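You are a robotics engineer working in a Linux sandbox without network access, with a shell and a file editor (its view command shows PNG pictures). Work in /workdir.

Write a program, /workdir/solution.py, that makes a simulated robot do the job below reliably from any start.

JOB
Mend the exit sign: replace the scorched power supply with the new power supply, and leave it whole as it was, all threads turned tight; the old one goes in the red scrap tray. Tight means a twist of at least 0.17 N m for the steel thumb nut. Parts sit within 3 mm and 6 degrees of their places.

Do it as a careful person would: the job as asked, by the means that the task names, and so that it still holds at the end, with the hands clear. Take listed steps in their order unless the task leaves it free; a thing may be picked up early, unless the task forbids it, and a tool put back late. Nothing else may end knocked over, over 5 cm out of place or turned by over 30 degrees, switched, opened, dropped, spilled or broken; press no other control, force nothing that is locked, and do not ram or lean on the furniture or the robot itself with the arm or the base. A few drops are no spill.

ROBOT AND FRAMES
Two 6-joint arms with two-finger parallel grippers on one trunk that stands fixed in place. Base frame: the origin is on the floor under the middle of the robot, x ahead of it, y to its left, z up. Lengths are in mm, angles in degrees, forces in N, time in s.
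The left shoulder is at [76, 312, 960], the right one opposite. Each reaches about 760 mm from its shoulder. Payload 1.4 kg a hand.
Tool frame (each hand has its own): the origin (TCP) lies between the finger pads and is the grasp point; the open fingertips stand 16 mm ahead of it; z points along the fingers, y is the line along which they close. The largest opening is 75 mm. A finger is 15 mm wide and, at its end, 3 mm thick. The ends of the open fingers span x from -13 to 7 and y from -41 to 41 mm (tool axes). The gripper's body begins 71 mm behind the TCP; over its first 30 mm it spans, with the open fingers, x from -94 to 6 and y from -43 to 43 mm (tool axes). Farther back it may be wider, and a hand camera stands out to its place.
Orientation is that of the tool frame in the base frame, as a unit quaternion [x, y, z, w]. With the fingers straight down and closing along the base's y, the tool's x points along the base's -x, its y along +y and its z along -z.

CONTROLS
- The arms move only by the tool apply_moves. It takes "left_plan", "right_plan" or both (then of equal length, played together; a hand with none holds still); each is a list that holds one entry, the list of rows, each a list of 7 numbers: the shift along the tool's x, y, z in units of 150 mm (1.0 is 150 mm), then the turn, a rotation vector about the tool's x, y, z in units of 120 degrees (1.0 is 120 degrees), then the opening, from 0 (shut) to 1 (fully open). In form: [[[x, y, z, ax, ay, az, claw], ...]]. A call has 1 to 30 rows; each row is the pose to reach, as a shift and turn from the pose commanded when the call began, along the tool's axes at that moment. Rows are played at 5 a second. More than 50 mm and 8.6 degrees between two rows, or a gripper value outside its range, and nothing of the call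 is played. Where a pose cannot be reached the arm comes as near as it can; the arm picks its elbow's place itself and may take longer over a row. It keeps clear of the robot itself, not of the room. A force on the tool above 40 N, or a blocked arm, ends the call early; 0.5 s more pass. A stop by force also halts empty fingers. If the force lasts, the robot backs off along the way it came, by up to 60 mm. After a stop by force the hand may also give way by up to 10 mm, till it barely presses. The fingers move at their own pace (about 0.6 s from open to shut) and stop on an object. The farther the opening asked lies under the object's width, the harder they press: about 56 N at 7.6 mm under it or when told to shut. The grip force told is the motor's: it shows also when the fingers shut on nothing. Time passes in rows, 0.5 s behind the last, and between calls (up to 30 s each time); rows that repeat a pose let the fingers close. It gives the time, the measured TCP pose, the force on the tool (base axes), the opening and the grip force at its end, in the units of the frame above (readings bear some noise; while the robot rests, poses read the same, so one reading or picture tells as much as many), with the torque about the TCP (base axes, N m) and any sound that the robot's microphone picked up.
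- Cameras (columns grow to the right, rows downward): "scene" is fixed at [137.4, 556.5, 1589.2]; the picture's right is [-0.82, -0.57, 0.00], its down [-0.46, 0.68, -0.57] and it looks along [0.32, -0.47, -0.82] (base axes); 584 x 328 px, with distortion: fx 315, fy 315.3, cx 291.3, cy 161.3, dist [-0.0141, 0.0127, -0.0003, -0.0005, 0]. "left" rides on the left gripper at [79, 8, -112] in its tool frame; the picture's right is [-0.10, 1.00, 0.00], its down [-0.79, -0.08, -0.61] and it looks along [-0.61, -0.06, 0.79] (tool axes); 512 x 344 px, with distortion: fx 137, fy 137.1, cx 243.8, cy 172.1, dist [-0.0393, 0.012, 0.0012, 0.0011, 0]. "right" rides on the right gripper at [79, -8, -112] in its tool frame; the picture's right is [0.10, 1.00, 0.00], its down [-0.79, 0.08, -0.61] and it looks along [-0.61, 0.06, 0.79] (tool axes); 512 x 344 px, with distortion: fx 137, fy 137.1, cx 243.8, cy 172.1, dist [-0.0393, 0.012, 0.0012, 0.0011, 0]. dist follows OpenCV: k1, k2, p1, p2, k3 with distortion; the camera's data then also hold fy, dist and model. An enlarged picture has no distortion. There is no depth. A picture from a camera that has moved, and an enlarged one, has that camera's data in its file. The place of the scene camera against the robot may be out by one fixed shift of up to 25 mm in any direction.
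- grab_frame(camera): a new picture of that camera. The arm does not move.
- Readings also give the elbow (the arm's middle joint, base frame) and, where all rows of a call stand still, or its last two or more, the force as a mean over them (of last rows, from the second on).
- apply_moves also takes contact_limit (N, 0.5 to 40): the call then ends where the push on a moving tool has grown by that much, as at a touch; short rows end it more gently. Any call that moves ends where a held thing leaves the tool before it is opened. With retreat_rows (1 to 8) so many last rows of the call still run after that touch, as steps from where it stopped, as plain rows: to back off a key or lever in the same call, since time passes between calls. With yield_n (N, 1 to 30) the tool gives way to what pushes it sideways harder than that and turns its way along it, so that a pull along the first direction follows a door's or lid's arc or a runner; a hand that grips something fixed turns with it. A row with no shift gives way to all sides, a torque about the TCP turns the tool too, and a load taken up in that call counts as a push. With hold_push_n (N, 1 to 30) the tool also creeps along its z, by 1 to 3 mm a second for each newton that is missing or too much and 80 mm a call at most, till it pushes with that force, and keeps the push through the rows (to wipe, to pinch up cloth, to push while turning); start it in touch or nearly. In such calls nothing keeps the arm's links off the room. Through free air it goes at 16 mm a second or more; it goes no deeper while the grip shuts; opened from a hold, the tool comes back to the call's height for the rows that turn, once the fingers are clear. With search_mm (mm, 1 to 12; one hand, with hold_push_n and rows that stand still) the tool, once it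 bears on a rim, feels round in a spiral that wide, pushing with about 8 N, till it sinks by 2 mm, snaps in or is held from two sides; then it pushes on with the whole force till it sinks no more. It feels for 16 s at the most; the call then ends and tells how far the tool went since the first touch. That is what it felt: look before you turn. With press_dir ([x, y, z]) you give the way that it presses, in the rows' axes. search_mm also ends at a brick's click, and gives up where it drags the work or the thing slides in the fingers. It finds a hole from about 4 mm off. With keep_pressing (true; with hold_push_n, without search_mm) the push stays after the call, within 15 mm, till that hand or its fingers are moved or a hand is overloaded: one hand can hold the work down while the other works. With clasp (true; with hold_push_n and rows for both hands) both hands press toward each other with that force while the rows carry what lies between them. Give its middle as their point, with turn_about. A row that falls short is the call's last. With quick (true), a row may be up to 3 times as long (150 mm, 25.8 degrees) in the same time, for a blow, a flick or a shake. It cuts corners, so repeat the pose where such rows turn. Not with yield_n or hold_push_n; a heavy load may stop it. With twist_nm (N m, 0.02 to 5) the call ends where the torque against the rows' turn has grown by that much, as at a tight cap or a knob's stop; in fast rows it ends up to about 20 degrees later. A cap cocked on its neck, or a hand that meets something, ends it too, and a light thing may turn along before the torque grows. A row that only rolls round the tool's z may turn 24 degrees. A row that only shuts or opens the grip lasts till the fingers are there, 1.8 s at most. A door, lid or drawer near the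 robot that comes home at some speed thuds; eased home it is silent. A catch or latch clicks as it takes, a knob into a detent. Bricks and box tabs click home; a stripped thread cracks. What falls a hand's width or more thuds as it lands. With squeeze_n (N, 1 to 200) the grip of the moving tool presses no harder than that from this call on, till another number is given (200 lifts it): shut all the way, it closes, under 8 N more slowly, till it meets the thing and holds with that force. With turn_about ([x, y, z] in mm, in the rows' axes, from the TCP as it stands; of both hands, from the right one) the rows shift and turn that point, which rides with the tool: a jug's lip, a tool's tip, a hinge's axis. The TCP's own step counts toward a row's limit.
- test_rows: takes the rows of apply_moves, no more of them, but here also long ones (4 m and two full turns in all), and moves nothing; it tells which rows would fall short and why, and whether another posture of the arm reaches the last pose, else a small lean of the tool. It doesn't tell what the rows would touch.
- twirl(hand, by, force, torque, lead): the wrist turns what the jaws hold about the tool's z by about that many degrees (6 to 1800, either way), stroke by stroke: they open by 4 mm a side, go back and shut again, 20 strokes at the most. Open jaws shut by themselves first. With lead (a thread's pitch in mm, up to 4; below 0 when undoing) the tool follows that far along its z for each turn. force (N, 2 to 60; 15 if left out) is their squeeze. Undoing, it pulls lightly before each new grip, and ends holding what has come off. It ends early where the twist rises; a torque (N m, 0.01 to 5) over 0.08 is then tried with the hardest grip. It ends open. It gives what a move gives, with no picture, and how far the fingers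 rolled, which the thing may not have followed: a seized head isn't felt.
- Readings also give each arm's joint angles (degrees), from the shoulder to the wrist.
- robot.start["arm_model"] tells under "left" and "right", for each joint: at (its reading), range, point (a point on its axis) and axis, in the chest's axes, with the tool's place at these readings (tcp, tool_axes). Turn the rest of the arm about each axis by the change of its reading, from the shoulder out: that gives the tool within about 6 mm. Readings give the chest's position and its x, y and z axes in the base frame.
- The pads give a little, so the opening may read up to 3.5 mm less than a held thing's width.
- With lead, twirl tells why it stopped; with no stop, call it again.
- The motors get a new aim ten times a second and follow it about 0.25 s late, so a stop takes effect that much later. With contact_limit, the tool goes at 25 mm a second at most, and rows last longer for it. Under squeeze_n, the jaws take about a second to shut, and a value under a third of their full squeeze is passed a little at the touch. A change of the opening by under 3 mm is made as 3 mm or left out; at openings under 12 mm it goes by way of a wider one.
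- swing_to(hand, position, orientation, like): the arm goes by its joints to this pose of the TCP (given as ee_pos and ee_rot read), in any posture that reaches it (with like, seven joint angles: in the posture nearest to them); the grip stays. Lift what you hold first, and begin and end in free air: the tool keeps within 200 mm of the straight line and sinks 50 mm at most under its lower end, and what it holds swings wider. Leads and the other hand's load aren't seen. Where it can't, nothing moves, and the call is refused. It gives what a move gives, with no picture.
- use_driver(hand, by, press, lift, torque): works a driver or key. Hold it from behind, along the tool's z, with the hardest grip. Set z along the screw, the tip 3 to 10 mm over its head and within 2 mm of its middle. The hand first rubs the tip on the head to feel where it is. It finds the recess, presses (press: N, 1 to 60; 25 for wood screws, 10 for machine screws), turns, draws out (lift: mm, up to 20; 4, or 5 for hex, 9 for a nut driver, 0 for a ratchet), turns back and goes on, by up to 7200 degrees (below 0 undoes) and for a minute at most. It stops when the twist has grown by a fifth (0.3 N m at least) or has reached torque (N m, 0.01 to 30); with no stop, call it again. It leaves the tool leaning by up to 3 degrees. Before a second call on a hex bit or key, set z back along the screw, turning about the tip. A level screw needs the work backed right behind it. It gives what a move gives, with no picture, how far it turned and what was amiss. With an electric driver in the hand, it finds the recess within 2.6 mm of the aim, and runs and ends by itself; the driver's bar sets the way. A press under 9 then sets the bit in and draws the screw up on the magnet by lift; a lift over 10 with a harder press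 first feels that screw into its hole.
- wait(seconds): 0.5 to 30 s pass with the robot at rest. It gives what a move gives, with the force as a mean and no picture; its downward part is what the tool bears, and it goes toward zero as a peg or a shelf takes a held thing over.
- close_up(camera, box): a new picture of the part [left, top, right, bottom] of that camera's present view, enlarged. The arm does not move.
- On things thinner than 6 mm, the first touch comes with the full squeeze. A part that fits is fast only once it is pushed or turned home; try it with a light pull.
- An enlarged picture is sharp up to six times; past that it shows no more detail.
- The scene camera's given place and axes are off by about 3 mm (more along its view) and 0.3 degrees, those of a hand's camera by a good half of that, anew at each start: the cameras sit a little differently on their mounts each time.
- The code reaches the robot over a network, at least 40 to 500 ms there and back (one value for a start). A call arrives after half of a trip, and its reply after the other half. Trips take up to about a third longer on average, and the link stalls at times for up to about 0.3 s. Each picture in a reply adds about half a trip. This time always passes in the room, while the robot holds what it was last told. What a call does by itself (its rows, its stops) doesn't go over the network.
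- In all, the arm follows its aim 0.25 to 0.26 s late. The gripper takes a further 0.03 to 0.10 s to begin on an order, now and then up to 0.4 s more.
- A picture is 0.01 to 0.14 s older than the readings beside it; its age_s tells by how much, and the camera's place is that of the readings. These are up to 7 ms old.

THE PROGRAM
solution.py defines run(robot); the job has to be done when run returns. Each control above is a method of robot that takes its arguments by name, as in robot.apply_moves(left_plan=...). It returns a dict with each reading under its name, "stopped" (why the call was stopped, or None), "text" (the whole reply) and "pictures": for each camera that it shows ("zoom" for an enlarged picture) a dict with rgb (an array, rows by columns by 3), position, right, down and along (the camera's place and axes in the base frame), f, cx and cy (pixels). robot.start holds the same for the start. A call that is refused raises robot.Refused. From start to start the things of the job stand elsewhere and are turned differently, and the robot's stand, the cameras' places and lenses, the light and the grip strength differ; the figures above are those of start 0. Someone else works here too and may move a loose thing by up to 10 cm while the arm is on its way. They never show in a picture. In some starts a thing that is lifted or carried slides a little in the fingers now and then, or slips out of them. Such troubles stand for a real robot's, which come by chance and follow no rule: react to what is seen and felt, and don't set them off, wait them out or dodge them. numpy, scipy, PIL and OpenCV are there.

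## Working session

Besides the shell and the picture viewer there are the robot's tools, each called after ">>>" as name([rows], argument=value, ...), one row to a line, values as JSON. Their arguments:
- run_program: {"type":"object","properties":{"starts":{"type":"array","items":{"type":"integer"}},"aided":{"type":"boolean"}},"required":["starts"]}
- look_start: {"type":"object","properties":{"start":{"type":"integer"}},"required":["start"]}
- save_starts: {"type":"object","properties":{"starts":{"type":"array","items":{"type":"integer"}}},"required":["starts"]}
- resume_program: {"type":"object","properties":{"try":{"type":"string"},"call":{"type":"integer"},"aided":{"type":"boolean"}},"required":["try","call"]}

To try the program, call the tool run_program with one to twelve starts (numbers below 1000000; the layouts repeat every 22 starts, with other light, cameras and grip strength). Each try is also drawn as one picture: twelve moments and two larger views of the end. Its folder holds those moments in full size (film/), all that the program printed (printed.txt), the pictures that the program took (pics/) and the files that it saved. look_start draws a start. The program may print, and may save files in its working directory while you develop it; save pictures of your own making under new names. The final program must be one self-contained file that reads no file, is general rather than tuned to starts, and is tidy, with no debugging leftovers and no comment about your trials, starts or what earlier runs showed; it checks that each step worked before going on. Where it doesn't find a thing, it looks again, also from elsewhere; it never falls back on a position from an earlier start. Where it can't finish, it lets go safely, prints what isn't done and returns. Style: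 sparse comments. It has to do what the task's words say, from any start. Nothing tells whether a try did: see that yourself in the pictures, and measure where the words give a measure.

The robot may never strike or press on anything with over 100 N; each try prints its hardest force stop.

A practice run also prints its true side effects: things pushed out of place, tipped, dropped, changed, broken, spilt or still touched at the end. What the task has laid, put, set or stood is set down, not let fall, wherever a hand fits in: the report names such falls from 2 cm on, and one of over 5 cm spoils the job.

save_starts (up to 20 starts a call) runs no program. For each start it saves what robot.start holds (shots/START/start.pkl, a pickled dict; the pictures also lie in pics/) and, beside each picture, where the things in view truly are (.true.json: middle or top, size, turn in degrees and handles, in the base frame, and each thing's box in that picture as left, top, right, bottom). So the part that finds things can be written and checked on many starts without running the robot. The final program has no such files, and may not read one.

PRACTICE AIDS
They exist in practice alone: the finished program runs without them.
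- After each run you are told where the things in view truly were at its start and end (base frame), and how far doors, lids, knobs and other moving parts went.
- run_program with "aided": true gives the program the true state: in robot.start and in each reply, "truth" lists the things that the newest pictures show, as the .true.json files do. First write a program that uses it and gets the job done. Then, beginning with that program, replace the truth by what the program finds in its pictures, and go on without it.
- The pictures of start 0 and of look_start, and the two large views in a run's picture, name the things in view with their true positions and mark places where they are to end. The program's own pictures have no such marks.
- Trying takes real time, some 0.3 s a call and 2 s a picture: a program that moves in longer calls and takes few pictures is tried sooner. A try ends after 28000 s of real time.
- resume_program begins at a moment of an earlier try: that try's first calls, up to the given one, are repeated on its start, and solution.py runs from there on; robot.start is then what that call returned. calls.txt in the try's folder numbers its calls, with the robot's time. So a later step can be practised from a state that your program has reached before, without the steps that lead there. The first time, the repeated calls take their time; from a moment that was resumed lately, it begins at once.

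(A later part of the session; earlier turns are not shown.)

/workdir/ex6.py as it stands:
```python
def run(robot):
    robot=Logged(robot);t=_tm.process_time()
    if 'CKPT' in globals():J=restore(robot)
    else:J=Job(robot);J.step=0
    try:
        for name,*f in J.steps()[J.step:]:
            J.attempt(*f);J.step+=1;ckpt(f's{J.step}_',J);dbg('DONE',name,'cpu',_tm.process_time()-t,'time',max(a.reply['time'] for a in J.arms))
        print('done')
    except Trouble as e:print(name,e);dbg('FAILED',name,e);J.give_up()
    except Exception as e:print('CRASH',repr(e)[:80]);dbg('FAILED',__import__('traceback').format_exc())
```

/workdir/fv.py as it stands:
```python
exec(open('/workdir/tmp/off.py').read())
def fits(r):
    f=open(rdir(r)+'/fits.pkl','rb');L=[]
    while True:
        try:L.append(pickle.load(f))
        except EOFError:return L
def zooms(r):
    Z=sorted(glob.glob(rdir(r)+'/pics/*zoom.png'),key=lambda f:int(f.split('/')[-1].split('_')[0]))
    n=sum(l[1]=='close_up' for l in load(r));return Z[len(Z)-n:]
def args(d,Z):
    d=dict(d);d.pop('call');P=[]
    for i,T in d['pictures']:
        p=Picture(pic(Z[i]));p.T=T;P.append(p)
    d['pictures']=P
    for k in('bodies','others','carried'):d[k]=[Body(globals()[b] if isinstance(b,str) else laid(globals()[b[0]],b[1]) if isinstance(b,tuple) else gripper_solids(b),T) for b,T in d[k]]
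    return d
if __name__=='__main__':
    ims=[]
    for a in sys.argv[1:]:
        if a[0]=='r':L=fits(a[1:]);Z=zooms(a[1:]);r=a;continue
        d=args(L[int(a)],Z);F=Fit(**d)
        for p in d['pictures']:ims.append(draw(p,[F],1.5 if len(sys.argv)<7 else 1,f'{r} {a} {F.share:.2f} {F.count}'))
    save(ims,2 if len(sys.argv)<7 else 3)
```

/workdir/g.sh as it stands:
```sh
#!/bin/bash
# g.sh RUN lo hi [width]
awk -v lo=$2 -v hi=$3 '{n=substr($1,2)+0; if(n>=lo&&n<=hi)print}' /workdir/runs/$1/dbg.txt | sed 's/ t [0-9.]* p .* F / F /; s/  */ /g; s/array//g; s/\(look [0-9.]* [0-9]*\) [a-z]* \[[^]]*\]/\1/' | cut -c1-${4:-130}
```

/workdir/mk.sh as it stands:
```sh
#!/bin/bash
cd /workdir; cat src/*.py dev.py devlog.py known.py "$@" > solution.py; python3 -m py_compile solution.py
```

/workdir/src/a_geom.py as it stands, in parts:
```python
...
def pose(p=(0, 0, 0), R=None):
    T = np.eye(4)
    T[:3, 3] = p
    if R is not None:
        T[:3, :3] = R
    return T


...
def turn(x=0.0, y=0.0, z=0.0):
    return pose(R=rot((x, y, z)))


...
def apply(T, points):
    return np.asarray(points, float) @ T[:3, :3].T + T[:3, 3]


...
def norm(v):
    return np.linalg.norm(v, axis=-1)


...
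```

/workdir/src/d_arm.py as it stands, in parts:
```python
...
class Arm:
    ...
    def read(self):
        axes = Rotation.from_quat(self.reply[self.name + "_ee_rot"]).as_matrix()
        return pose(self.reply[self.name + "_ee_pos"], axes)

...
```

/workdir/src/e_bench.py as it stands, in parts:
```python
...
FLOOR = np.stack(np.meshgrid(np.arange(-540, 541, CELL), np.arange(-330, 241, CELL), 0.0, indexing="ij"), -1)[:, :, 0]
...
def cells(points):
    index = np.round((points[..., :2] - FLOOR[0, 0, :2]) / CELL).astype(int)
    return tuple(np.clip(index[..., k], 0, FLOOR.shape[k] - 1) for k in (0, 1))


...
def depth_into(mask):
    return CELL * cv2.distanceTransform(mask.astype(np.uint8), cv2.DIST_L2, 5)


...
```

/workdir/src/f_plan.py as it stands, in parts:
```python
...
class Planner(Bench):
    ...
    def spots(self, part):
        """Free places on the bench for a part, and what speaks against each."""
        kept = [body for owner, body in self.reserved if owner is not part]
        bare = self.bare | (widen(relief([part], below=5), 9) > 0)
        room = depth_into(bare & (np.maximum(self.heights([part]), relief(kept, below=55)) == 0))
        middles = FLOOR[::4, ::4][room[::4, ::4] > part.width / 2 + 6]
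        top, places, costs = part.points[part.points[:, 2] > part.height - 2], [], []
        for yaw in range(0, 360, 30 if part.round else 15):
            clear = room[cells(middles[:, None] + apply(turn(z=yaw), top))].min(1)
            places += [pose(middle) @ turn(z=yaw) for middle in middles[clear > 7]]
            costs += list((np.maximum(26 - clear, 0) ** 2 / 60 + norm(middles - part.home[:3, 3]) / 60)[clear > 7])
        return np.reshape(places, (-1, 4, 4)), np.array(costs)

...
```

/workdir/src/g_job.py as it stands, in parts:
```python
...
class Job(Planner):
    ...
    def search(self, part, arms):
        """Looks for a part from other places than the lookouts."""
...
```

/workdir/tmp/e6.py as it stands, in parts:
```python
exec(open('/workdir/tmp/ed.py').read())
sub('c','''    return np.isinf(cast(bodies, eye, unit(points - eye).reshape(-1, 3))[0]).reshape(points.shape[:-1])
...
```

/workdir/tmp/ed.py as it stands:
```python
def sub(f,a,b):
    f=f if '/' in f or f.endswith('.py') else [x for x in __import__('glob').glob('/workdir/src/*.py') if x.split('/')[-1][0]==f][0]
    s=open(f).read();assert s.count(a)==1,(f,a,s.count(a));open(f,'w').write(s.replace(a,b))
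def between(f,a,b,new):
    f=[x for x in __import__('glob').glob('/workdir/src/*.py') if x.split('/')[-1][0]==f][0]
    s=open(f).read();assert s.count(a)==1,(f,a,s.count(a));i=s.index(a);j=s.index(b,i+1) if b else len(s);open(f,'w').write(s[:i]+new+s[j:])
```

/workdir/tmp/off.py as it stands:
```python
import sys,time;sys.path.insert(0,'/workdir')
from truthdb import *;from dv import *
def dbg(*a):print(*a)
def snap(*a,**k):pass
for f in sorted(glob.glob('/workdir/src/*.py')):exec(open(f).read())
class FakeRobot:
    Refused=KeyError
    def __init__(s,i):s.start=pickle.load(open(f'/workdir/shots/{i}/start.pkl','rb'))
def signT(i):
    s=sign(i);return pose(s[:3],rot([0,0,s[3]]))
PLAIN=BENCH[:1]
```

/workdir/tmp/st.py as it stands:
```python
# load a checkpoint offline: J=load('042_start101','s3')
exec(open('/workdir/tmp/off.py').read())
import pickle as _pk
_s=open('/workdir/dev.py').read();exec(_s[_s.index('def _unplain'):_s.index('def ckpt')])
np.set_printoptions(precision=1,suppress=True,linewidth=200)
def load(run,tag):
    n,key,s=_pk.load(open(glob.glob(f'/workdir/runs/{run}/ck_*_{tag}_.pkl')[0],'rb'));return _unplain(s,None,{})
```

View /workdir/tmp/m1.png

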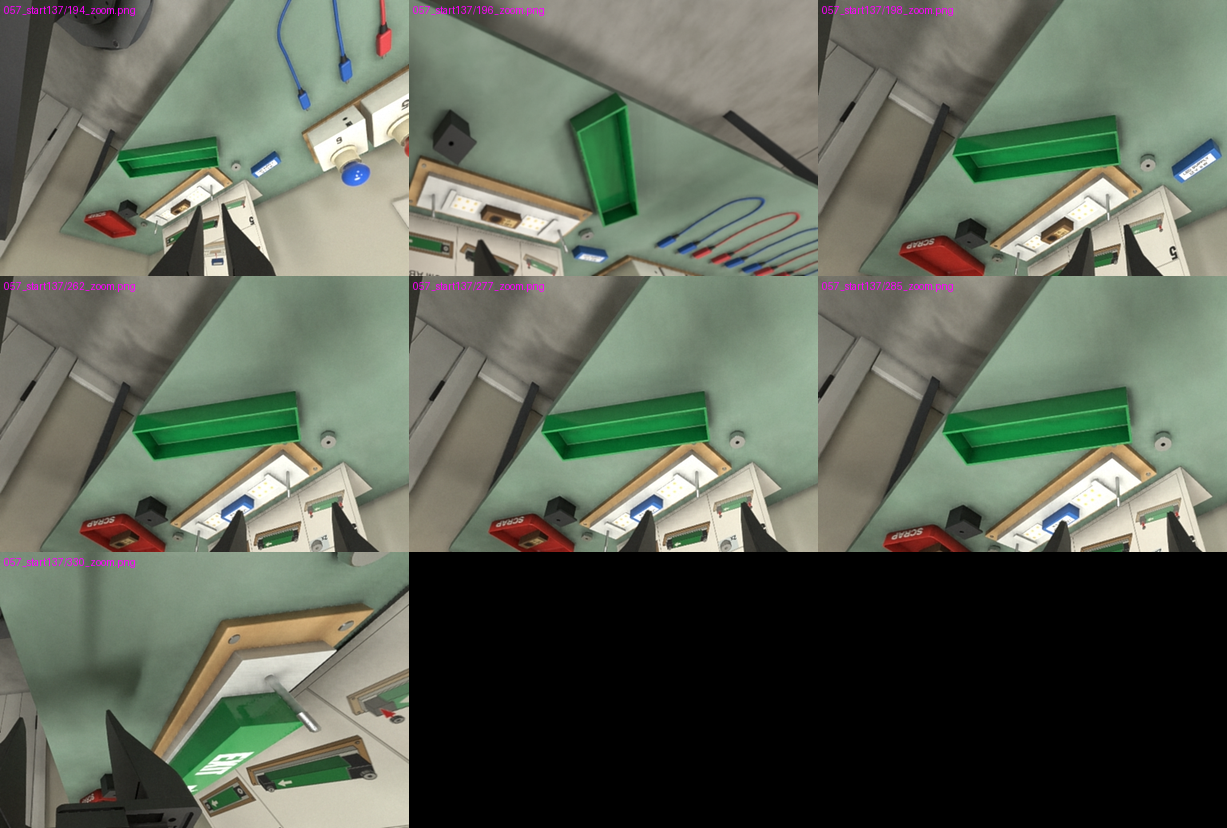

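```bash
cd /workdir && ./g.sh 057_start146 105 330 170 | grep -E "plan|TROUBLE|meeting|find|handed|!!|DONE|stud" | head -44; ./g.sh 057_start144 143 152 170 | grep -vE "fit|label"
```

```text
[109] !! apply_moves None stopped in row 6 (right hand): the held thing left the tool; the commanded pose is now the measured one None
[109] TROUBLE stopped in row 6 (right hand): the held thing left the tool; the commanded pose is now the measured one
[120] fit280 on stud 0.03 12 [ 0.15 -0.14 6.08 0.01 0.11 -0. ]
[122] find right thumb nut [(0.45, (0, 90, 0), 382, ([136., -14., 67., 1., -1., -82.]))] []
[124] find right thumb nut [(0.86, (0, 90, 0), 486, ([210., 47., 0., -0., -0., -73.]))] []
[126] find right thumb nut [(0.45, (0, 90, 0), 598, ([136., -14., 67., -0., 0., -82.]))] []
[128] find right thumb nut [(0.95, (0, 90, 0), 706, ([136., -15., 67., 0., -0., -72.]))] []
[129] plan right thumb nut 2.71 22 [('right', ([ 6., -0., 24.]), 20, ([204., 6.]), 0, 90)]
[141] TROUBLE the right thumb nut is not where it was
[151] find right thumb nut [(0.55, (0, 42, 0), 840, ([208., 7., 0., 0., -0., -44.]))] []
[153] find right thumb nut [(0.41, (0, 42, 0), 964, ([206., 5., -0., -0., 0., 13.]))] []
[155] find right thumb nut [(0.52, (0, 42, 0), 1070, ([208., 7., 0., 0., -0., -41.]))] []
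[157] find right thumb nut [(0.84, (0, 90, 0), 1170, ([203., 4., 0., -0., 0., 0.]))] []
[159] find right thumb nut [(0.71, (0, 90, 0), 1282, ([-203., -93., 24., 0., 1., -135.]))] []
[161] find right thumb nut [(0.51, (0, 42, 0), 1390, ([-499., -139., 0., 0., 0., 173.]))] []
[163] find right thumb nut [(0.43, (0, 90, 0), 1512, ([-188., -103., 24., -0., -0., -146.]))] []
[165] find right thumb nut [(0.33, (0, 42, 0), 1620, ([ 269., -128., 18., 0., -0., 170.]))] []
[167] find right thumb nut [(0.46, (0, 42, 0), 1734, ([-513., -70., 0., 0., 0., 179.]))] []
[168] DONE take off the right thumb nut cpu 87.85 time 519.1
[168] plan right end clamp 4.33 22 [('right', ([-5., -0., 39.]), 30, ([ 216., -150.]), 150, 60)]
[179] DONE take off the right end clamp cpu 93.08 time 588.6
[179] plan left end clamp 2.53 22 [('left', ([-3., -0., 39.]), 20, ([-276., -6.]), 15, -75)]
[192] DONE take off the left end clamp cpu 97.25 time 622.5
[192] plan hood 4.11 22 [('left', ([-13., -0., 33.]), 20, ([ -72., -138.]), 15, -75)]
[203] DONE take off the hood cpu 98.98 time 646.5
[203] plan scorched supply 10.59 22 [('left', ([-3., -0., 26.]), 20, ([ 96., -114.]), 135, 45), ('right', ([-3., -0., 26.]), 20, ([286., -42.]), 174, 84)]
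[210] !! apply_moves pop None None
[228] DONE put the scorched supply in the tray cpu 106.51 time 705.1
[228] plan new supply 2.46 22 [('left', ([-3., -0., 26.]), 20, ([0., 0.]), 0, -90)]
[244] !! apply_moves snap None None
[247] DONE put in the new supply cpu 108.05 time 743.8
[247] plan hood 0.6 22 [('left', ([-13., -0., 33.]), 20, ([0., 0.]), 0, -90)]
[261] DONE put in the hood cpu 109.52 time 768.6
[261] plan left end clamp 0.05 22 [('left', ([-3., -0., 39.]), 20, ([-134., 0.]), 0, -90)]
[275] DONE put in the left end clamp cpu 111.41 time 797.0
[275] plan right end clamp 1.35 22 [('right', ([-5., -0., 39.]), 30, ([134., 0.]), 180, 90)]
[290] DONE put in the right end clamp cpu 113.47 time 829.8
[290] plan right thumb nut 11.82 22 [('right', ([ 9., -0., 22.]), 38, ([179., -87.]), 15, 105)]
[293] TROUBLE the right thumb nut is not where it was
[303] find right thumb nut [(0.62, (0, 42, 0), 1937, ([202., 8., 0., -0., -0., 120.]))] []
[305] find right thumb nut [(0.59, (0, 42, 0), 2047, ([ 202., 5., -0., -0., 0., -168.]))] []
[307] find right thumb nut [(0.64, (0, 42, 0), 2157, ([203., 9., -0., -0., 0., 120.]))] []
[309] find right thumb nut [(0.84, (0, 90, 0), 2267, ([203., 4., -0., -0., 0., 1.]))] []
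[311] find right thumb nut [(0.62, (0, 42, 0), 2377, ([-517., -130., -0., -0., 0., 175.]))] []
[143] arrived [ 2.3 -3.9 -0.36 -0.28 -0.38 -0.25]
[146] reach scorched supply [ 1.12 -0.69 -2.28]
[149] TROUBLE a pose is out of the right arm's reach
```

```bash
cd /workdir && ./g.sh 057_start146 311 380 170 | grep -E "plan|TROUBLE|meeting|find|handed|!!|DONE|stud|nut 0" | head -30; ./g.sh 057_start144 140 165 170 | grep -vE "fit.*look|label"; python3 fv.py r57_146 729 740 1170 1837 2267 2835
```

```text
[311] find right thumb nut [(0.62, (0, 42, 0), 2377, ([-517., -130., -0., -0., 0., 175.]))] []
[313] find right thumb nut [(0.69, (0, 42, 0), 2487, ([-524., -65., -0., 0., -0., 141.]))] []
[315] find right thumb nut [(0.0, (0, 90, 0), 2607, ([ 245., -117., 20., -0., 0., 39.]))] []
[317] find right thumb nut [(0.43, (0, 90, 0), 2709, ([ 272., -122., 20., 29., 11., -125.]))] []
[319] find right thumb nut [(0.53, (0, 42, 0), 2821, ([ 252., -123., 20., 12., 17., 72.]))] []
[320] plan right thumb nut 21.82 22 [('right', ([ 9., -0., 22.]), 38, ([179., -87.]), 15, 105)]
[322] fit2835 right thumb nut 0.39 53 [ 1.24 1.18 -0.03 -0. 0.01 -0.4 ]
[324] fit2840 right thumb nut 0.45 15 [ 0.12 -0.57 0.23 0. 0. 5.43]
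[336] find right thumb nut [(0.96, (0, 0, 0), 2845, ([164., -92., 0., 0., -0., 47.]))] []
[337] plan right thumb nut 1.27 22 [('right', ([-2., -3., 20.]), 20, ([134., 0.]), 90, 60)]
[339] fit2847 right thumb nut 0.97 61 [ 0.36 -0.31 -0.03 -0.01 -0.01 0. ]
[341] fit2849 right thumb nut 0.93 61 [ 0. 0.06 -0.01 -0. -0.01 0. ]
[345] fit2851 right thumb nut 0.96 49 [-0.13 0.07 0.16 0.05 0.08 0. ]
[348] fit2853 right thumb nut 0.97 44 [-0.28 0.06 -0.07 0.21 0.37 -0. ]
[351] fit2855 right thumb nut 0.89 50 [ 0. 0.15 -0.61 0.01 -0. -0. ]
[351] DONE put on the right thumb nut cpu 195.68 time 981.8
[353] fit2857 right thumb nut 0.87 53 [-0.03 0. 0.13 0.01 -0.03 -0. ]
[355] fit2860 right thumb nut 0.83 52 [-0.04 0.22 0.16 -0. -0.03 -0. ]
[141] fit84 hood 0.91 218 [ 0.16 -0.55 0.15 0.01 0.11 0.02]
[141] CKPT s6_
[141] DONE take off the hood cpu 39.8 time 540.8
[141] plan scorched supply 2.82 22 [('right', ([24., -0., 26.]), 25, ([312., -32.]), -40, 50)]
[141] route inf 69.7 [300, 300] 0
[142] arrived [-0.06 0.64 -2.24 -0.65 0.16 0.07]
[142] route inf 79.66 [300, 300] 0
[143] arrived [ 2.3 -3.9 -0.36 -0.28 -0.38 -0.25]
[144] fit86 scorched supply 0.99 47 [ 0.13 0.08 0.16 -0.04 0.01 0.05]
[146] fit88 scorched supply 1.0 46 [-0.09 0.12 -0.01 0.02 -0.01 -0.08]
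[146] reach scorched supply [ 1.12 -0.69 -2.28]
[149] TROUBLE a pose is out of the right arm's reach
[153] plan scorched supply 0.24 22 [('right', ([23., -0., 27.]), 25, ([312., -32.]), -25, 65)]
[154] route -91.16 80.37 [300, 300] 0
[155] !! apply_moves pop None None
[155] arrived [1.2 1.3 2.88 0.43 0.18 0.19]
[156] fit93 scorched supply 0.61 47 [-0.92 1.33 -1.71 3.81 1.93 0.68]
[157] fit104 scrap tray 0.84 120 [ 1. -0.68 -1.42 0.02 0. -0.23]
[158] down [-0.05 -2.22 2.47 -0.71 0.05 -0.56] F [-1.4, -0.3, 4.7] T [-0.05, 0.06, 0.04] w 23.5 34.9 
[160] fit108 scorched supply 0.98 56 [ 0.65 0.25 0.15 0.03 0.06 -1.58]
[160] CKPT s7_
[160] DONE put the scorched supply in the tray cpu 42.58 time 581.2
[160] plan new supply 0.74 22 [('left', ([-3., -0., 26.]), 20, ([0., 0.]), 0, -90)]
[160] route inf 60.69 [300, 300] 0
[161] arrived [-0.08 1.78 -1.99 -0.21 -0.24 0.13]
[162] route inf 59.68 [300, 300] 0
[163] arrived [ 0.73 1.02 1.48 0.16 -0.01 0.2 ]
[164] fit111 new supply 0.12 8 [-7.41 18.71 0.03 -0.01 0.02 -9.71]
[165] fit113 new supply 0.08 14 [ -3.25 18.55 0.03 -0.01 0.02 -10.08]
[165] TROUBLE the new supply is not where it was
```

View /workdir/tmp/m1.png

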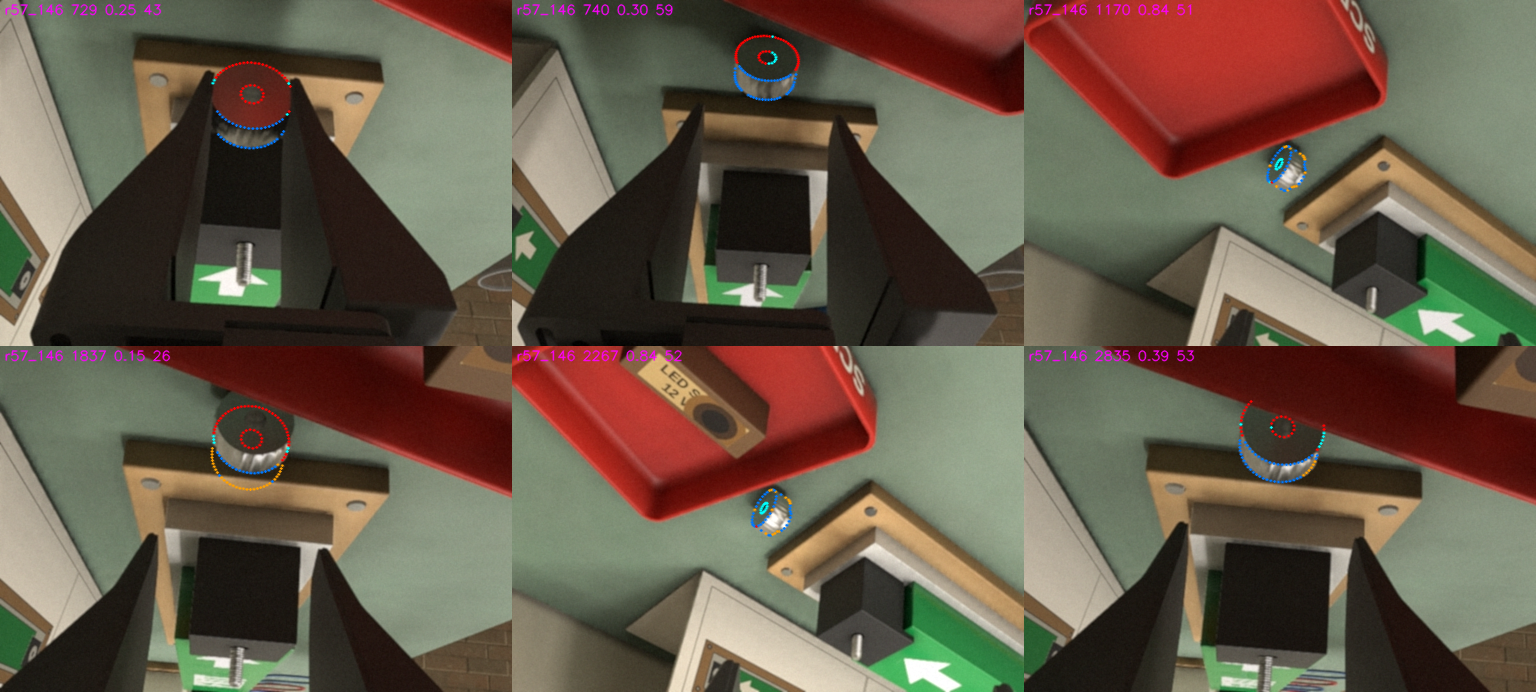

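```bash
cd /workdir && cat kin.py | head -90; cat kk.sh
```

```text
"""offline kinematic dry run: python3 kin.py seed move layouts..."""
exec(open('/workdir/tmp/st.py').read())
import os
VERB=os.environ.get('V');LOG=[]
def dbg(*a):
    LOG.append(a)
    if VERB and a[0] in VERB.split(','):print(' ',*a)
def show(*a):pass
def why():return repr(__import__("sys").exc_info()[1])
def tru(*a):return ''
def dump_chart(*a):pass
class R(FakeRobot):
    def wait(s,**k):return None
def play(s,commands,opening=None,**o):
    if opening is not None:s.opening=opening
    w=s.opening
    if w==0:w=min(J.parts,key=lambda p:norm(apply(p.T,(0,0,p.grip_height))-apply(s.tool,(0,0,10)))+1000*(p is not J.cur)).width-1
    s.reply[s.name+'_width']=w
def follow(s,path,**o):
    play(s,[],**o);s.q=s.q_command=path[-1];J.rows+=len(path)+5
    J.worst=min(J.worst,min((TRUNK.distance((inv(s.stand)@s.forward(q)[0]@BULGES.T).T[:,:3]).min() for q in path[::2])))
    if J.i in LF:
        for q in path:
            P=np.vstack([gripper_points(round(max(s.width,s.opening)))]+[apply(p.place,p.points) for p in J.held(s)]);d=LF[J.i].distance(s.hull(s.forward(q)[0],P)).min()
            if d<J.__dict__.get('lf',(99,))[0]:J.lf=(round(d),[f.name for f in __import__('traceback').extract_stack()[2:-1]][-3:],getattr(J.__dict__.get('cur'),'name',''))
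LF={i:Body([box(-210,210,-1,60,-152,152,OTHER)],shift(x,y,149)@turn(z=a)@turn(x=-19)) for i,(x,y,a) in {13:(-57,142,1),15:(-99,134,3),16:(62,131,-3),17:(-43,141,2),18:(47,142,3),19:(39,146,2),20:(87,150,-1),21:(-2,138,5),1:(17,145,1),2:(-106,137,3),3:(-86,158,-1),4:(108,125,2),5:(2,124,1),6:(-11,144,3),7:(-103,150,-1),8:(-35,151,-3),9:(102,132,3),10:(2,134,2),11:(95,123,0),12:(6,145,2),14:(-10,147,-1),0:(-58,153,0)}.items()}
def swing(s,q):s.q=s.q_command=q;s.in_step=True
Arm.play,Arm.follow,Arm.swing=play,follow,swing
Arm.press=lambda s,*a:setattr(s,'heard','snap')
_take=Arm.take
Arm.take=lambda s,r:_take(s,dict(r)) if r else None
class K(Job):
    def calibrate(s,a):pass
    def find_sign(s,a):
        a.set_base(inv(s.S));a.errors[:6]=s.rng.normal(size=6)*(.5,.5,.7,2.8,1.8,2.6);return True
    def look(s,*a):pass
    def inspect(s,p):return True
    def feel_in(s,*a):pass
    def finish(s):
        for a in s.arms:s.withdraw(a)
    def spot(s,arm,p,w):
        if p is not s.tray:s.cur=p
        if p.over_home(p.T):p.T=shift(z=max(-p.lift,0))@p.T
        if s.move and p.T[2,3]<1 and w>8 and (s.move<2 or p.material in LIES) and s.rng.random()<0.3:
            h=widen(s.heights([p]),8)
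            for _ in range(200):
                d=s.rng.uniform(-100,100,2);T=shift(*d)@p.T@turn(z=s.rng.uniform(-30,30));P=apply(T,p.points)
                if 40<norm(d)<100 and h[cells(P)].max()==0 and s.bare[cells(P)].all():
                    p.T=T;p.lay(LIES[p.material][s.rng.integers(len(LIES[p.material]))] if s.move==2 and p.material in LIES else UPRIGHT);s.move=0;dbg('TROUBLE',f'moved {p.name} {T[:2,3].round()} {round(yaw_of(T))} {p.lie}');raise Trouble('')
    def strokes(s,nut,way):
        nut.T=shift(z=5 if way>0 else 1)@nut.home
        for a in s.arms:a.reply[a.name+'_wrist_torque']=[0,0,0]
        for arm in super().strokes(nut,way):
            arm.reply[arm.name+'_wrist_torque']=[0,0,float(nut.lift<=0)]
            yield arm
    def survey(s):
        s.withdraw_all([a for a in s.arms if not s.held(a)])
        for p in s.parts:
            if p.tipped and not p.found:
                l=p.lie;T=p.T@turn(*np.clip(l[:2],(-60,-68),(60,68)));p.lay(UPRIGHT if 180 not in l else tuple(x//2 for x in l));T=level(T);T[2,3]=0;p.T=T;p.found=True
        if s.bare.any():return
        leaf=shift(s.rng.uniform(-40,40),130)
        for t in things(s.i):
            if 'centre' not in t or 'yaw' not in t:continue
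            T=inv(s.S)@pose(t['centre'])@turn(z=t['yaw']);T[2,3]=0
            if t['name']=='new power supply':s.new.T,s.new.found=T,True
            if t['name']=='red scrap tray':s.tray.T,s.tray.found=T@turn(z=90),True
            if 'leaflet' in t['name']:leaf=T
        D=[d for d in sorted(glob.glob('runs/04[378]*')) if int(d.split('start')[1])%22==s.i]
        C=load(D[-1][5:],'s1');s.bare,s.taken=C.bare,C.taken;s.new.T,s.tray.T=C.new.T,C.tray.T;s.new.found=s.tray.found=True;s.chart([])
        s.bare=s.bare|(widen(relief([s.new]),21)>0)&(s.clutter<20)&(widen(relief([Body(BOARD)]),3)==0);s.chart([])
RETRIES=2
seed,move=int(sys.argv[1]),int(sys.argv[2])
for i in list(map(int,sys.argv[3:])) or range(22):
    t=time.time();LOG.clear();J=K(R(i));J.i,J.S,J.rng,J.move,J.rows,J.worst=i,signT(i),np.random.default_rng(seed*100+i),move,0,999;res='ok'
    try:
        for name,*f in J.steps():J.attempt(*f)
    except Trouble as e:res='FAILED '+name+str([f.name for f in __import__('traceback').extract_tb(e.__traceback__)[2:]])
    if 'cheapest' in res or "'plan'" in res:
        p=f[1] if len(f)>1 else J.new;cr=J.crowding(p)
        for a in J.arms:
            for yaw in(-90,90):print(a.name,yaw,[[(round(float(min(a.strain(T),99))),round(float(min(cr(a,T),9)))) for T in[p.T@turn(z=yaw)@hand((0,-p.grip_places[-1],p.grip_height),0,pi,le) for le in(-21,0,21)]] for pi in(-26,20,30,40)].__repr__().replace(' ',''))
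    print(i,res,J.__dict__.get('lf'),dict(collections.Counter((min(int(a[3][0]),int(a[3][1])),int(a[4])) for a in LOG if a[0]=='route')),[round(a[1]) for a in LOG if a[0]=='stroke' and len(a)==5][:2],'cpu',round(time.time()-t),'rows',J.rows,'trunk',round(J.worst),'cost',round(max(a[2] for a in LOG if a[0]=='plan')) if any(a[0]=='plan' for a in LOG) else '','legs',sum(len(a[4]) for a in LOG if a[0]=='plan'),'zmax',round(max([a[2] for a in LOG if a[0]=='route']+[0])),list(dict.fromkeys(str(a[1]) for a in LOG if a[0]=='TROUBLE' and str(a[1]))),flush=True)
#!/bin/bash
# kk.sh "seed move" "seed move": two full dry runs in parallel, prints only odd lines
cd /workdir; export OMP_NUM_THREADS=1 OPENBLAS_NUM_THREADS=1
for a in "$@"; do python3 kin.py $a > "tmp/k_${a// /_}.txt" 2>&1 & 
while [ $(jobs -r | wc -l) -ge 2 ]; do sleep 2; done; done; wait
for a in "$@"; do f="tmp/k_${a// /_}.txt"; echo "$a: $(grep -c ' ok ' $f) ok"; grep -i "FAILED\|Error\|blocked\|no way\|reach\|no hand" $f | sed 's/{.*}//' | cut -c1-330; done
```

```bash
cd /workdir && for d in runs/057_*; do echo -n "${d#runs/057_start} "; grep -h "\] plan" $d/dbg.txt | sed -n 4,8p | python3 -c "
import sys,re
for l in sys.stdin:
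    m=re.search(r'plan (\S+) ?(\S*) ?(\S*).*?\]\), \d+, \(?(?:array\()?\[ *(-?\d+)\., *(-?\d+)',l);print(m.group(4)+','+m.group(5),end='  ')
print()"; done
```

```text
135 -216,-6  216,-6  144,-102  -240,-66  -72,-102  
137 -216,6  216,-6  144,-102  -144,-174  -192,-102  
138 -216,-6  216,-18  144,-102  -240,-66  -60,-102  
139 -300,-6  204,-78  276,-78  -348,-66  -228,-78  
140 -312,-6  216,6  144,-102  -108,-174  -192,-102  
142 -264,18  144,-90  108,-138  -228,-162  -72,-102  
143 -216,6  216,-6  228,-162  -108,-102  72,-102  
144 -216,6  216,6  144,-102  -288,6  -228,-102  
145 -108,-90  216,18  144,-102  -168,-102  312,78  
146 -216,18  204,6  216,-150  -276,-6  -72,-138  
147 -216,-6  144,-150  312,66  -288,-6  -192,-102  
148 -216,-6  216,-6  144,-102  -228,54  -72,-102  
```

```bash
cd /workdir && python3 - <<'E'
exec(open('tmp/ed.py').read())
sub('f',"""        top, places, costs = part.points[part.points[:, 2] > part.height - 2], [], []
        for yaw in range(0, 360, 30 if part.round else 15):
            clear = room[cells(middles[:, None] + apply(turn(z=yaw), top))].min(1)
            places += [pose(middle) @ turn(z=yaw) for middle in middles[clear > 7]]
            costs += list((np.maximum(26 - clear, 0) ** 2 / 60 + norm(middles - part.home[:3, 3]) / 60)[clear > 7])
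""","""        from_edge = middles[:, 1] - FLOOR[depth_into(self.bare) > 15][:, 1].min() + 15
        unhandy = norm(middles - part.home[:3, 3]) / 60 + np.maximum(90 - from_edge, 0) / 9
        top, places, costs = part.points[part.points[:, 2] > part.height - 2], [], []
        for yaw in range(0, 360, 30 if part.round else 15):
            clear = room[cells(middles[:, None] + apply(turn(z=yaw), top))].min(1)
            places += [pose(middle) @ turn(z=yaw) for middle in middles[clear > 7]]
            costs += list((np.maximum(26 - clear, 0) ** 2 / 60 + unhandy)[clear > 7])
""")
E
./mk.sh ex6.py; cat > tmp/fe.py <<'E'
exec(open('/workdir/tmp/st.py').read())
for d in sorted(glob.glob('runs/05[157]*')+glob.glob('runs/048*')):
    try:C=load(d[5:],'s1')
    except Exception as e:continue
    Y=FLOOR[depth_into(C.bare) > 15][:, 1]
    print(d[5:].replace('start',''),Y.min()-15,round(np.percentile(FLOOR[C.bare][:,1],0.5)),end=' | ')
E
python3 tmp/fe.py
```

```text
048_113 -222.0 -219 | 048_114 -219.0 -216 | 048_115 -219.0 -219 | 048_116 -222.0 -222 | 048_117 -222.0 -219 | 048_118 -219.0 -216 | 048_119 -219.0 -216 | 048_120 -222.0 -216 | 048_121 -219.0 -216 | 048_122 -222.0 -216 | 051_124 -222.0 -219 | 051_125 -219.0 -216 | 051_126 -225.0 -219 | 051_128 -222.0 -219 | 051_129 -225.0 -222 | 051_130 -222.0 -222 | 051_131 -222.0 -219 | 051_132 -222.0 -219 | 051_136 -219.0 -219 | 051_141 -219.0 -216 | 055_150 -219.0 -219 | 055_163 -219.0 -216 | 057_135 -219.0 -216 | 057_137 -219.0 -219 | 057_138 -222.0 -222 | 057_139 -222.0 -219 | 057_140 -222.0 -219 | 057_142 -219.0 -216 | 057_143 -219.0 -216 | 057_144 -219.0 -216 | 057_145 -240.0 -237 | 057_146 -222.0 -219 | 057_147 -222.0 -219 | 057_148 -222.0 -219 | 
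```

```bash
cd /workdir && python3 - <<'E'
exec(open('tmp/ed.py').read())
sub('f',"FLOOR[depth_into(self.bare) > 15][:, 1].min() + 15","np.percentile(FLOOR[self.bare][:, 1], 0.5)")
E
sed -i "s/'zmax',/'ymin',min([l[3][1] for a in LOG if a[0]=='plan' for l in a[4]]+[0]),'zmax',/" kin.py
./mk.sh ex6.py; nproc; ./kk.sh "4 0" "5 1"
```

```text
2
Still running in the background as job /tmp/bash_jobs.1000/f996f2762305 (pid 18676).
```

```bash
cd /workdir && for i in $(seq 56); do [ -f /tmp/bash_jobs.1000/f996f2762305/rc ] && break; sleep 10; done; cat /tmp/bash_jobs.1000/f996f2762305/stdout; for f in tmp/k_4_0.txt tmp/k_5_1.txt tmp/k_2_1.txt; do sed -E 's/^([0-9]+) (\S+) \((-?[0-9]+).*cost ([0-9]+) legs ([0-9]+) (ymin (\S+))?.*/\1:\2,lf\3,c\4,l\5,\7/' $f | tr '\n' ' '; echo; done
```

```text
2
4 0: 22 ok
0 ok (27, ['pick', 'reach', 'move'], 'left end clamp')  [-167, -156] cpu 48 rows 2165 trunk 81 cost 17 legs 19 ymin -126.0 zmax 289 []
2 ok (24, ['pick', 'reach', 'move'], 'new supply')  [-167, -165] cpu 35 rows 1940 trunk 69 cost 7 legs 15 ymin -126.0 zmax 298 []
5 ok (14, ['pick', 'reach', 'move'], 'new supply')  [-167, -167] cpu 41 rows 2117 trunk 87 cost 23 legs 17 ymin -114.0 zmax 288 []
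10 ok (15, ['pick', 'reach', 'move'], 'left thumb nut')  [-167, -148] cpu 31 rows 1944 trunk 82 cost 8 legs 15 ymin -126.0 zmax 283 []
11 ok (31, ['pick', 'reach', 'move'], 'right thumb nut')  [-168, -167] cpu 30 rows 2044 trunk 94 cost 5 legs 15 ymin -114.0 zmax 297 []
12 ok (34, ['pick', 'reach', 'move'], 'left thumb nut')  [-167, -167] cpu 29 rows 1929 trunk 87 cost 4 legs 15 ymin -102.0 zmax 292 []
14 ok (35, ['pick', 'reach', 'move'], 'left thumb nut')  [-167, -150] cpu 36 rows 2026 trunk 81 cost 12 legs 17 ymin -126.0 zmax 285 []
18 ok (21, ['reach', 'approach', 'travel'], 'scorched supply')  [-167, -144] cpu 40 rows 2236 trunk 82 cost 35 legs 19 ymin -126.0 zmax 299 []
5 1: 22 ok
0 ok (60, ['pick', 'reach', 'move'], 'left thumb nut')  [-167, -153] cpu 53 rows 2394 trunk 82 cost 28 legs 21 ymin -126.0 zmax 289 ['moved right end clamp [ 360. -121.] 160 (0, 0, 0)', "Trouble('')"]
2 ok (24, ['pick', 'reach', 'move'], 'new supply')  [-167, -165] cpu 35 rows 2001 trunk 84 cost 9 legs 16 ymin -126.0 zmax 298 ['moved left end clamp [-295. -117.] -28 (0, 0, 0)', "Trouble('')"]
5 ok (14, ['pick', 'reach', 'move'], 'new supply')  [-166, -167] cpu 42 rows 2141 trunk 88 cost 25 legs 18 ymin -114.0 zmax 288 ['moved new supply [  41. -162.] 21 (0, 0, 0)', "Trouble('')"]
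11 ok (31, ['pick', 'reach', 'move'], 'right thumb nut')  [-168, -167] cpu 32 rows 2075 trunk 94 cost 5 legs 16 ymin -114.0 zmax 297 ['moved hood [  31. -140.] 20 (0, 0, 0)', "Trouble('')"]
12 ok (34, ['pick', 'reach', 'move'], 'left thumb nut')  [-167, -167] cpu 30 rows 2046 trunk 82 cost 8 legs 16 ymin -102.0 zmax 296 ['moved right end clamp [ 144. -148.] -167 (0, 0, 0)', "Trouble('')"]
14 ok (35, ['pick', 'reach', 'move'], 'left thumb nut')  [-167, -147] cpu 36 rows 2055 trunk 85 cost 12 legs 18 ymin -126.0 zmax 284 ['moved new supply [-215. -133.] 112 (0, 0, 0)', "Trouble('')"]
15 ok (35, ['pick', 'reach', 'move'], 'left thumb nut')  [-167, -148] cpu 31 rows 2100 trunk 87 cost 16 legs 18 ymin -114.0 zmax 292 ['moved right end clamp [372.  -2.] 115 (0, 0, 0)', "Trouble('')"]
18 ok (21, ['reach', 'approach', 'travel'], 'scorched supply')  [-167, -142] cpu 41 rows 2294 trunk 83 cost 35 legs 20 ymin -126.0 zmax 299 ['moved right thumb nut [ 143. -157.] 163 (0, 0, 0)', "Trouble('')"]
0:ok,lf27,c17,l19,-126.0 1:ok,lf42,c16,l17,-114.0 2:ok,lf24,c7,l15,-126.0 3:ok,lf44,c11,l15,-102.0 4:ok,lf35,c4,l15,-126.0 5:ok,lf14,c23,l17,-114.0 6:ok,lf40,c7,l15,-102.0 7:ok,lf48,c15,l19,-114.0 8:ok,lf33,c13,l17,-114.0 9:ok,lf37,c5,l15,-102.0 10:ok,lf15,c8,l15,-126.0 11:ok,lf31,c5,l15,-114.0 12:ok,lf34,c4,l15,-102.0 13:ok,lf33,c7,l15,-102.0 14:ok,lf35,c12,l17,-126.0 15:ok,lf26,c10,l17,-114.0 16:ok,lf38,c9,l15,-102.0 17:ok,lf38,c16,l17,-150.0 18:ok,lf21,c35,l19,-126.0 19:ok,lf42,c11,l17,-138.0 20:ok,lf39,c8,l15,-114.0 21:ok,lf30,c13,l17,-114.0 
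0:ok,lf60,c28,l21,-126.0 1:ok,lf42,c25,l19,-114.0 2:ok,lf24,c9,l16,-126.0 3:ok,lf44,c11,l15,-102.0 4:ok,lf35,c13,l16,-126.0 5:ok,lf14,c25,l18,-114.0 6:ok,lf27,c7,l16,-102.0 7:ok,lf33,c16,l18,-126.0 8:ok,lf33,c13,l18,-114.0 9:ok,lf37,c9,l16,-102.0 10:ok,lf18,c11,l16,-126.0 11:ok,lf31,c5,l16,-114.0 12:ok,lf34,c8,l16,-102.0 13:ok,lf33,c11,l16,-138.0 14:ok,lf35,c12,l18,-126.0 15:ok,lf35,c16,l18,-114.0 16:ok,lf34,c9,l16,-102.0 17:ok,lf38,c17,l19,-150.0 18:ok,lf21,c35,l20,-126.0 19:ok,lf42,c11,l17,-138.0 20:ok,lf39,c16,l16,-114.0 21:ok,lf30,c13,l18,-114.0 
0 ok {(300, 0): 41} [-167, -154] cpu 63 rows 2211 trunk 84 cost 41 legs 19 zmax 289 ['moved new supply [-269.   53.] -22 (0, 0, 0)', "Trouble('')"] 1 ok {(300, 0): 37} [-167, -165] cpu 50 rows 2083 trunk 89 cost 16 legs 17 zmax 282 [] 2 ok {(300, 0): 37} [-167, -165] cpu 41 rows 2024 trunk 84 cost 9 legs 16 zmax 298 ['moved left end clamp [-316.  -26.] 12 (0, 0, 0)', "Trouble('')"] 3 ok {(300, 0): 37} [-167, -164] cpu 54 rows 2023 trunk 79 cost 18 legs 16 zmax 283 ['moved new supply [-257.   53.] 175 (0, 0, 0)', "Trouble('')"] 4 ok {(300, 0): 39} [-167, -167] cpu 46 rows 2042 trunk 91 cost 12 legs 16 zmax 291 ['moved new supply [-243. -132.] 87 (0, 0, 0)', "Trouble('')"] 5 ok {(300, 0): 39, (300, 60): 2} [-167, -167] cpu 55 rows 2157 trunk 85 cost 23 legs 18 zmax 280 ['moved left end clamp [-115. -103.] -19 (0, 0, 0)', "Trouble('')"] 6 ok {(300, 0): 39} [-166, -167] cpu 40 rows 2059 trunk 81 cost 7 legs 16 zmax 290 ['moved hood [ -83. -142.] 0 (0, 0, 0)', "Trouble('')"] 7 ok {(300, 0): 45} [-167, -146] cpu 65 rows 2398 trunk 83 cost 19 legs 21 zmax 293 ['moved new supply [  92. -150.] 167 (0, 0, 0)', "Trouble('')"] 8 ok {(300, 0): 41} [-168, -167] cpu 55 rows 2145 trunk 94 cost 21 legs 19 zmax 290 ['moved new supply [-257.   26.]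 -110 (0, 0, 0)', "Trouble('')"] 9 ok {(300, 0): 37} [-168, -167] cpu 38 rows 2002 trunk 94 cost 5 legs 16 zmax 292 ['moved right thumb nut [ 38. -85.] 98 (0, 0, 0)', "Trouble('')"] 10 ok {(300, 0): 35} [-167, -148] cpu 44 rows 2022 trunk 76 cost 19 legs 16 zmax 280 ['moved new supply [-313. -122.] -6 (0, 0, 0)', "Trouble('')"] 11 ok {(300, 0): 36, (300, 60): 2} [-168, -167] cpu 40 rows 2019 trunk 99 cost 3 legs 16 zmax 297 ['moved hood [  61. -149.] 4 (0, 0, 0)', "Trouble('')"] 12 ok {(300, 0): 37} [-167, -168] cpu 42 rows 2010 trunk 88 cost 11 legs 16 zmax 296 ['moved new supply [-111. -156.] 24 (0, 0, 0)', "Trouble('')"] 13 ok {(300, 0): 31} [-126, -168] cpu 41 rows 1886 trunk 55 cost 12 legs 16 zmax 281 ['moved new supply [  37. -206.] -35 (0, 0, 0)', "Trouble('')"] 14 ok {(300, 0): 39} [-167, -148] cpu 47 rows 2089 trunk 82 cost 11 legs 18 zmax 281 ['moved hood [-176. -138.] -10 (0, 0, 0)', "Trouble('')"] 15 ok {(300, 0): 39} [-167, -156] cpu 36 rows 2158 trunk 84 cost 10 legs 18 zmax 292 ['moved new supply [  52. -125.] 76 (0, 0, 0)', "Trouble('')"] 16 ok {(300, 0): 37} [-168, -167] cpu 38 rows 2000 trunk 87 cost 9 legs 16 zmax 284 ['moved left end clamp [-264. -100.] -19 (0, 0, 0)', "Trouble('')"] 17 ok {(300, 0): 34} [-144, -168] cpu 51 rows 2079 trunk 61 cost 20 legs 19 zmax 285 ['moved new supply [-206.  -94.] 123 (0, 0, 0)', "Trouble('')"] 18 ok {(300, 0): 39, (300, 60): 2} [-167, -144] cpu 57 rows 2218 trunk 81 cost 30 legs 20 zmax 299 ['moved new supply [  46. -171.] 62 (0, 0, 0)', "Trouble('')"] 19 ok {(300, 0): 39} [-167, -131] cpu 45 rows 2086 trunk 76 cost 11 legs 18 zmax 277 ['moved right thumb nut [ 144. -146.] -173 (0, 0, 0)', "Trouble('')"] 20 ok {(300, 0): 34, (300, 60): 2, (40, 0): 1} [-166, -167] cpu 51 rows 2075 trunk 75 cost 10 legs 16 zmax 282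 ['moved right end clamp [  82. -195.] 102 (0, 0, 0)', "Trouble('')"] 21 ok {(300, 0): 41} [-167, -168] cpu 49 rows 2154 trunk 87 cost 13 legs 18 zmax 289 ['moved hood [-242.  -63.] 80 (0, 0, 0)', "Trouble('')"] 
```

```bash
cd /workdir; grep -n '#\|"""' src/b_shapes.py src/c_vision.py | grep -v DEV | cut -c1-190
```

```text
src/b_shapes.py:3:# ---------------------------------------------------------------- shapes
src/b_shapes.py:7:# How each material looks (log brightness, log red/green, log blue/yellow) and how much that varies.
src/b_shapes.py:18:    """A convex solid between two matching polygons. A surface is twice its material, plus one on top."""
src/b_shapes.py:35:        # Each edge: its two corners and its two faces.
src/b_shapes.py:50:        """The unit rays that meet the solid, how far off, and on which surface."""
src/b_shapes.py:64:        """Points on the outline and round the top, the way out at each, the surface inside and how it faces the eye."""
src/b_shapes.py:95:        """The corners, and points along the lines between them."""
src/b_shapes.py:127:# The sign's frame: on the bench under the middle of the hood, x along the arrow, y away from the robot.
src/b_shapes.py:156:# Where a top is darker than it would be the other way round: by the label's longer line, and by the arrow.
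src/b_shapes.py:168:# Cross-sections of a finger in the tool frame: z, front x, back x, inner y, outer y.
src/b_shapes.py:196:    """The tool's pose with the middle of its pads at the point. At yaw 0 the camera is on the robot's side."""
src/b_shapes.py:200:# The ways a part may lie: tipped about x or y after a turn about z.
src/b_shapes.py:208:    """The pose in which the solids lie that way on the origin."""
src/b_shapes.py:220:    """A loose thing. It is gripped across its y axis, at a height and at one of some places along its x axis.
src/b_shapes.py:221:    rim is the height at which it first meets the sign on its way home, play how far off it may be there."""
src/b_shapes.py:259:        """Whether it rests in its seat; a nut anywhere on its thread."""
src/c_vision.py:3:# ---------------------------------------------------------------- seeing
src/c_vision.py:21:    """T is the camera's pose: first as the robot gives it, later in the sign's frame."""
src/c_vision.py:64:    """Distance and surface of what each ray meets first."""
src/c_vision.py:82:    """The edge points of some bodies that a picture should show, and where it does show them."""
src/c_vision.py:118:        # A face seen at a grazing angle may glare and lose its colour.
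src/c_vision.py:140:            # The edge lies where the inner colour fades just as the outer one comes in.
src/c_vision.py:150:        """Pixel errors after the motion D, and their slopes for a further motion in the pivot's axes."""
src/c_vision.py:160:    """The motion D that lays the bodies' edges on those in the pictures. spread limits it, in the pivot's axes."""
src/c_vision.py:192:    """Tries ever wider ranges (spread, within, and a motion to begin with), and keeps a later fit if clearly better."""
```

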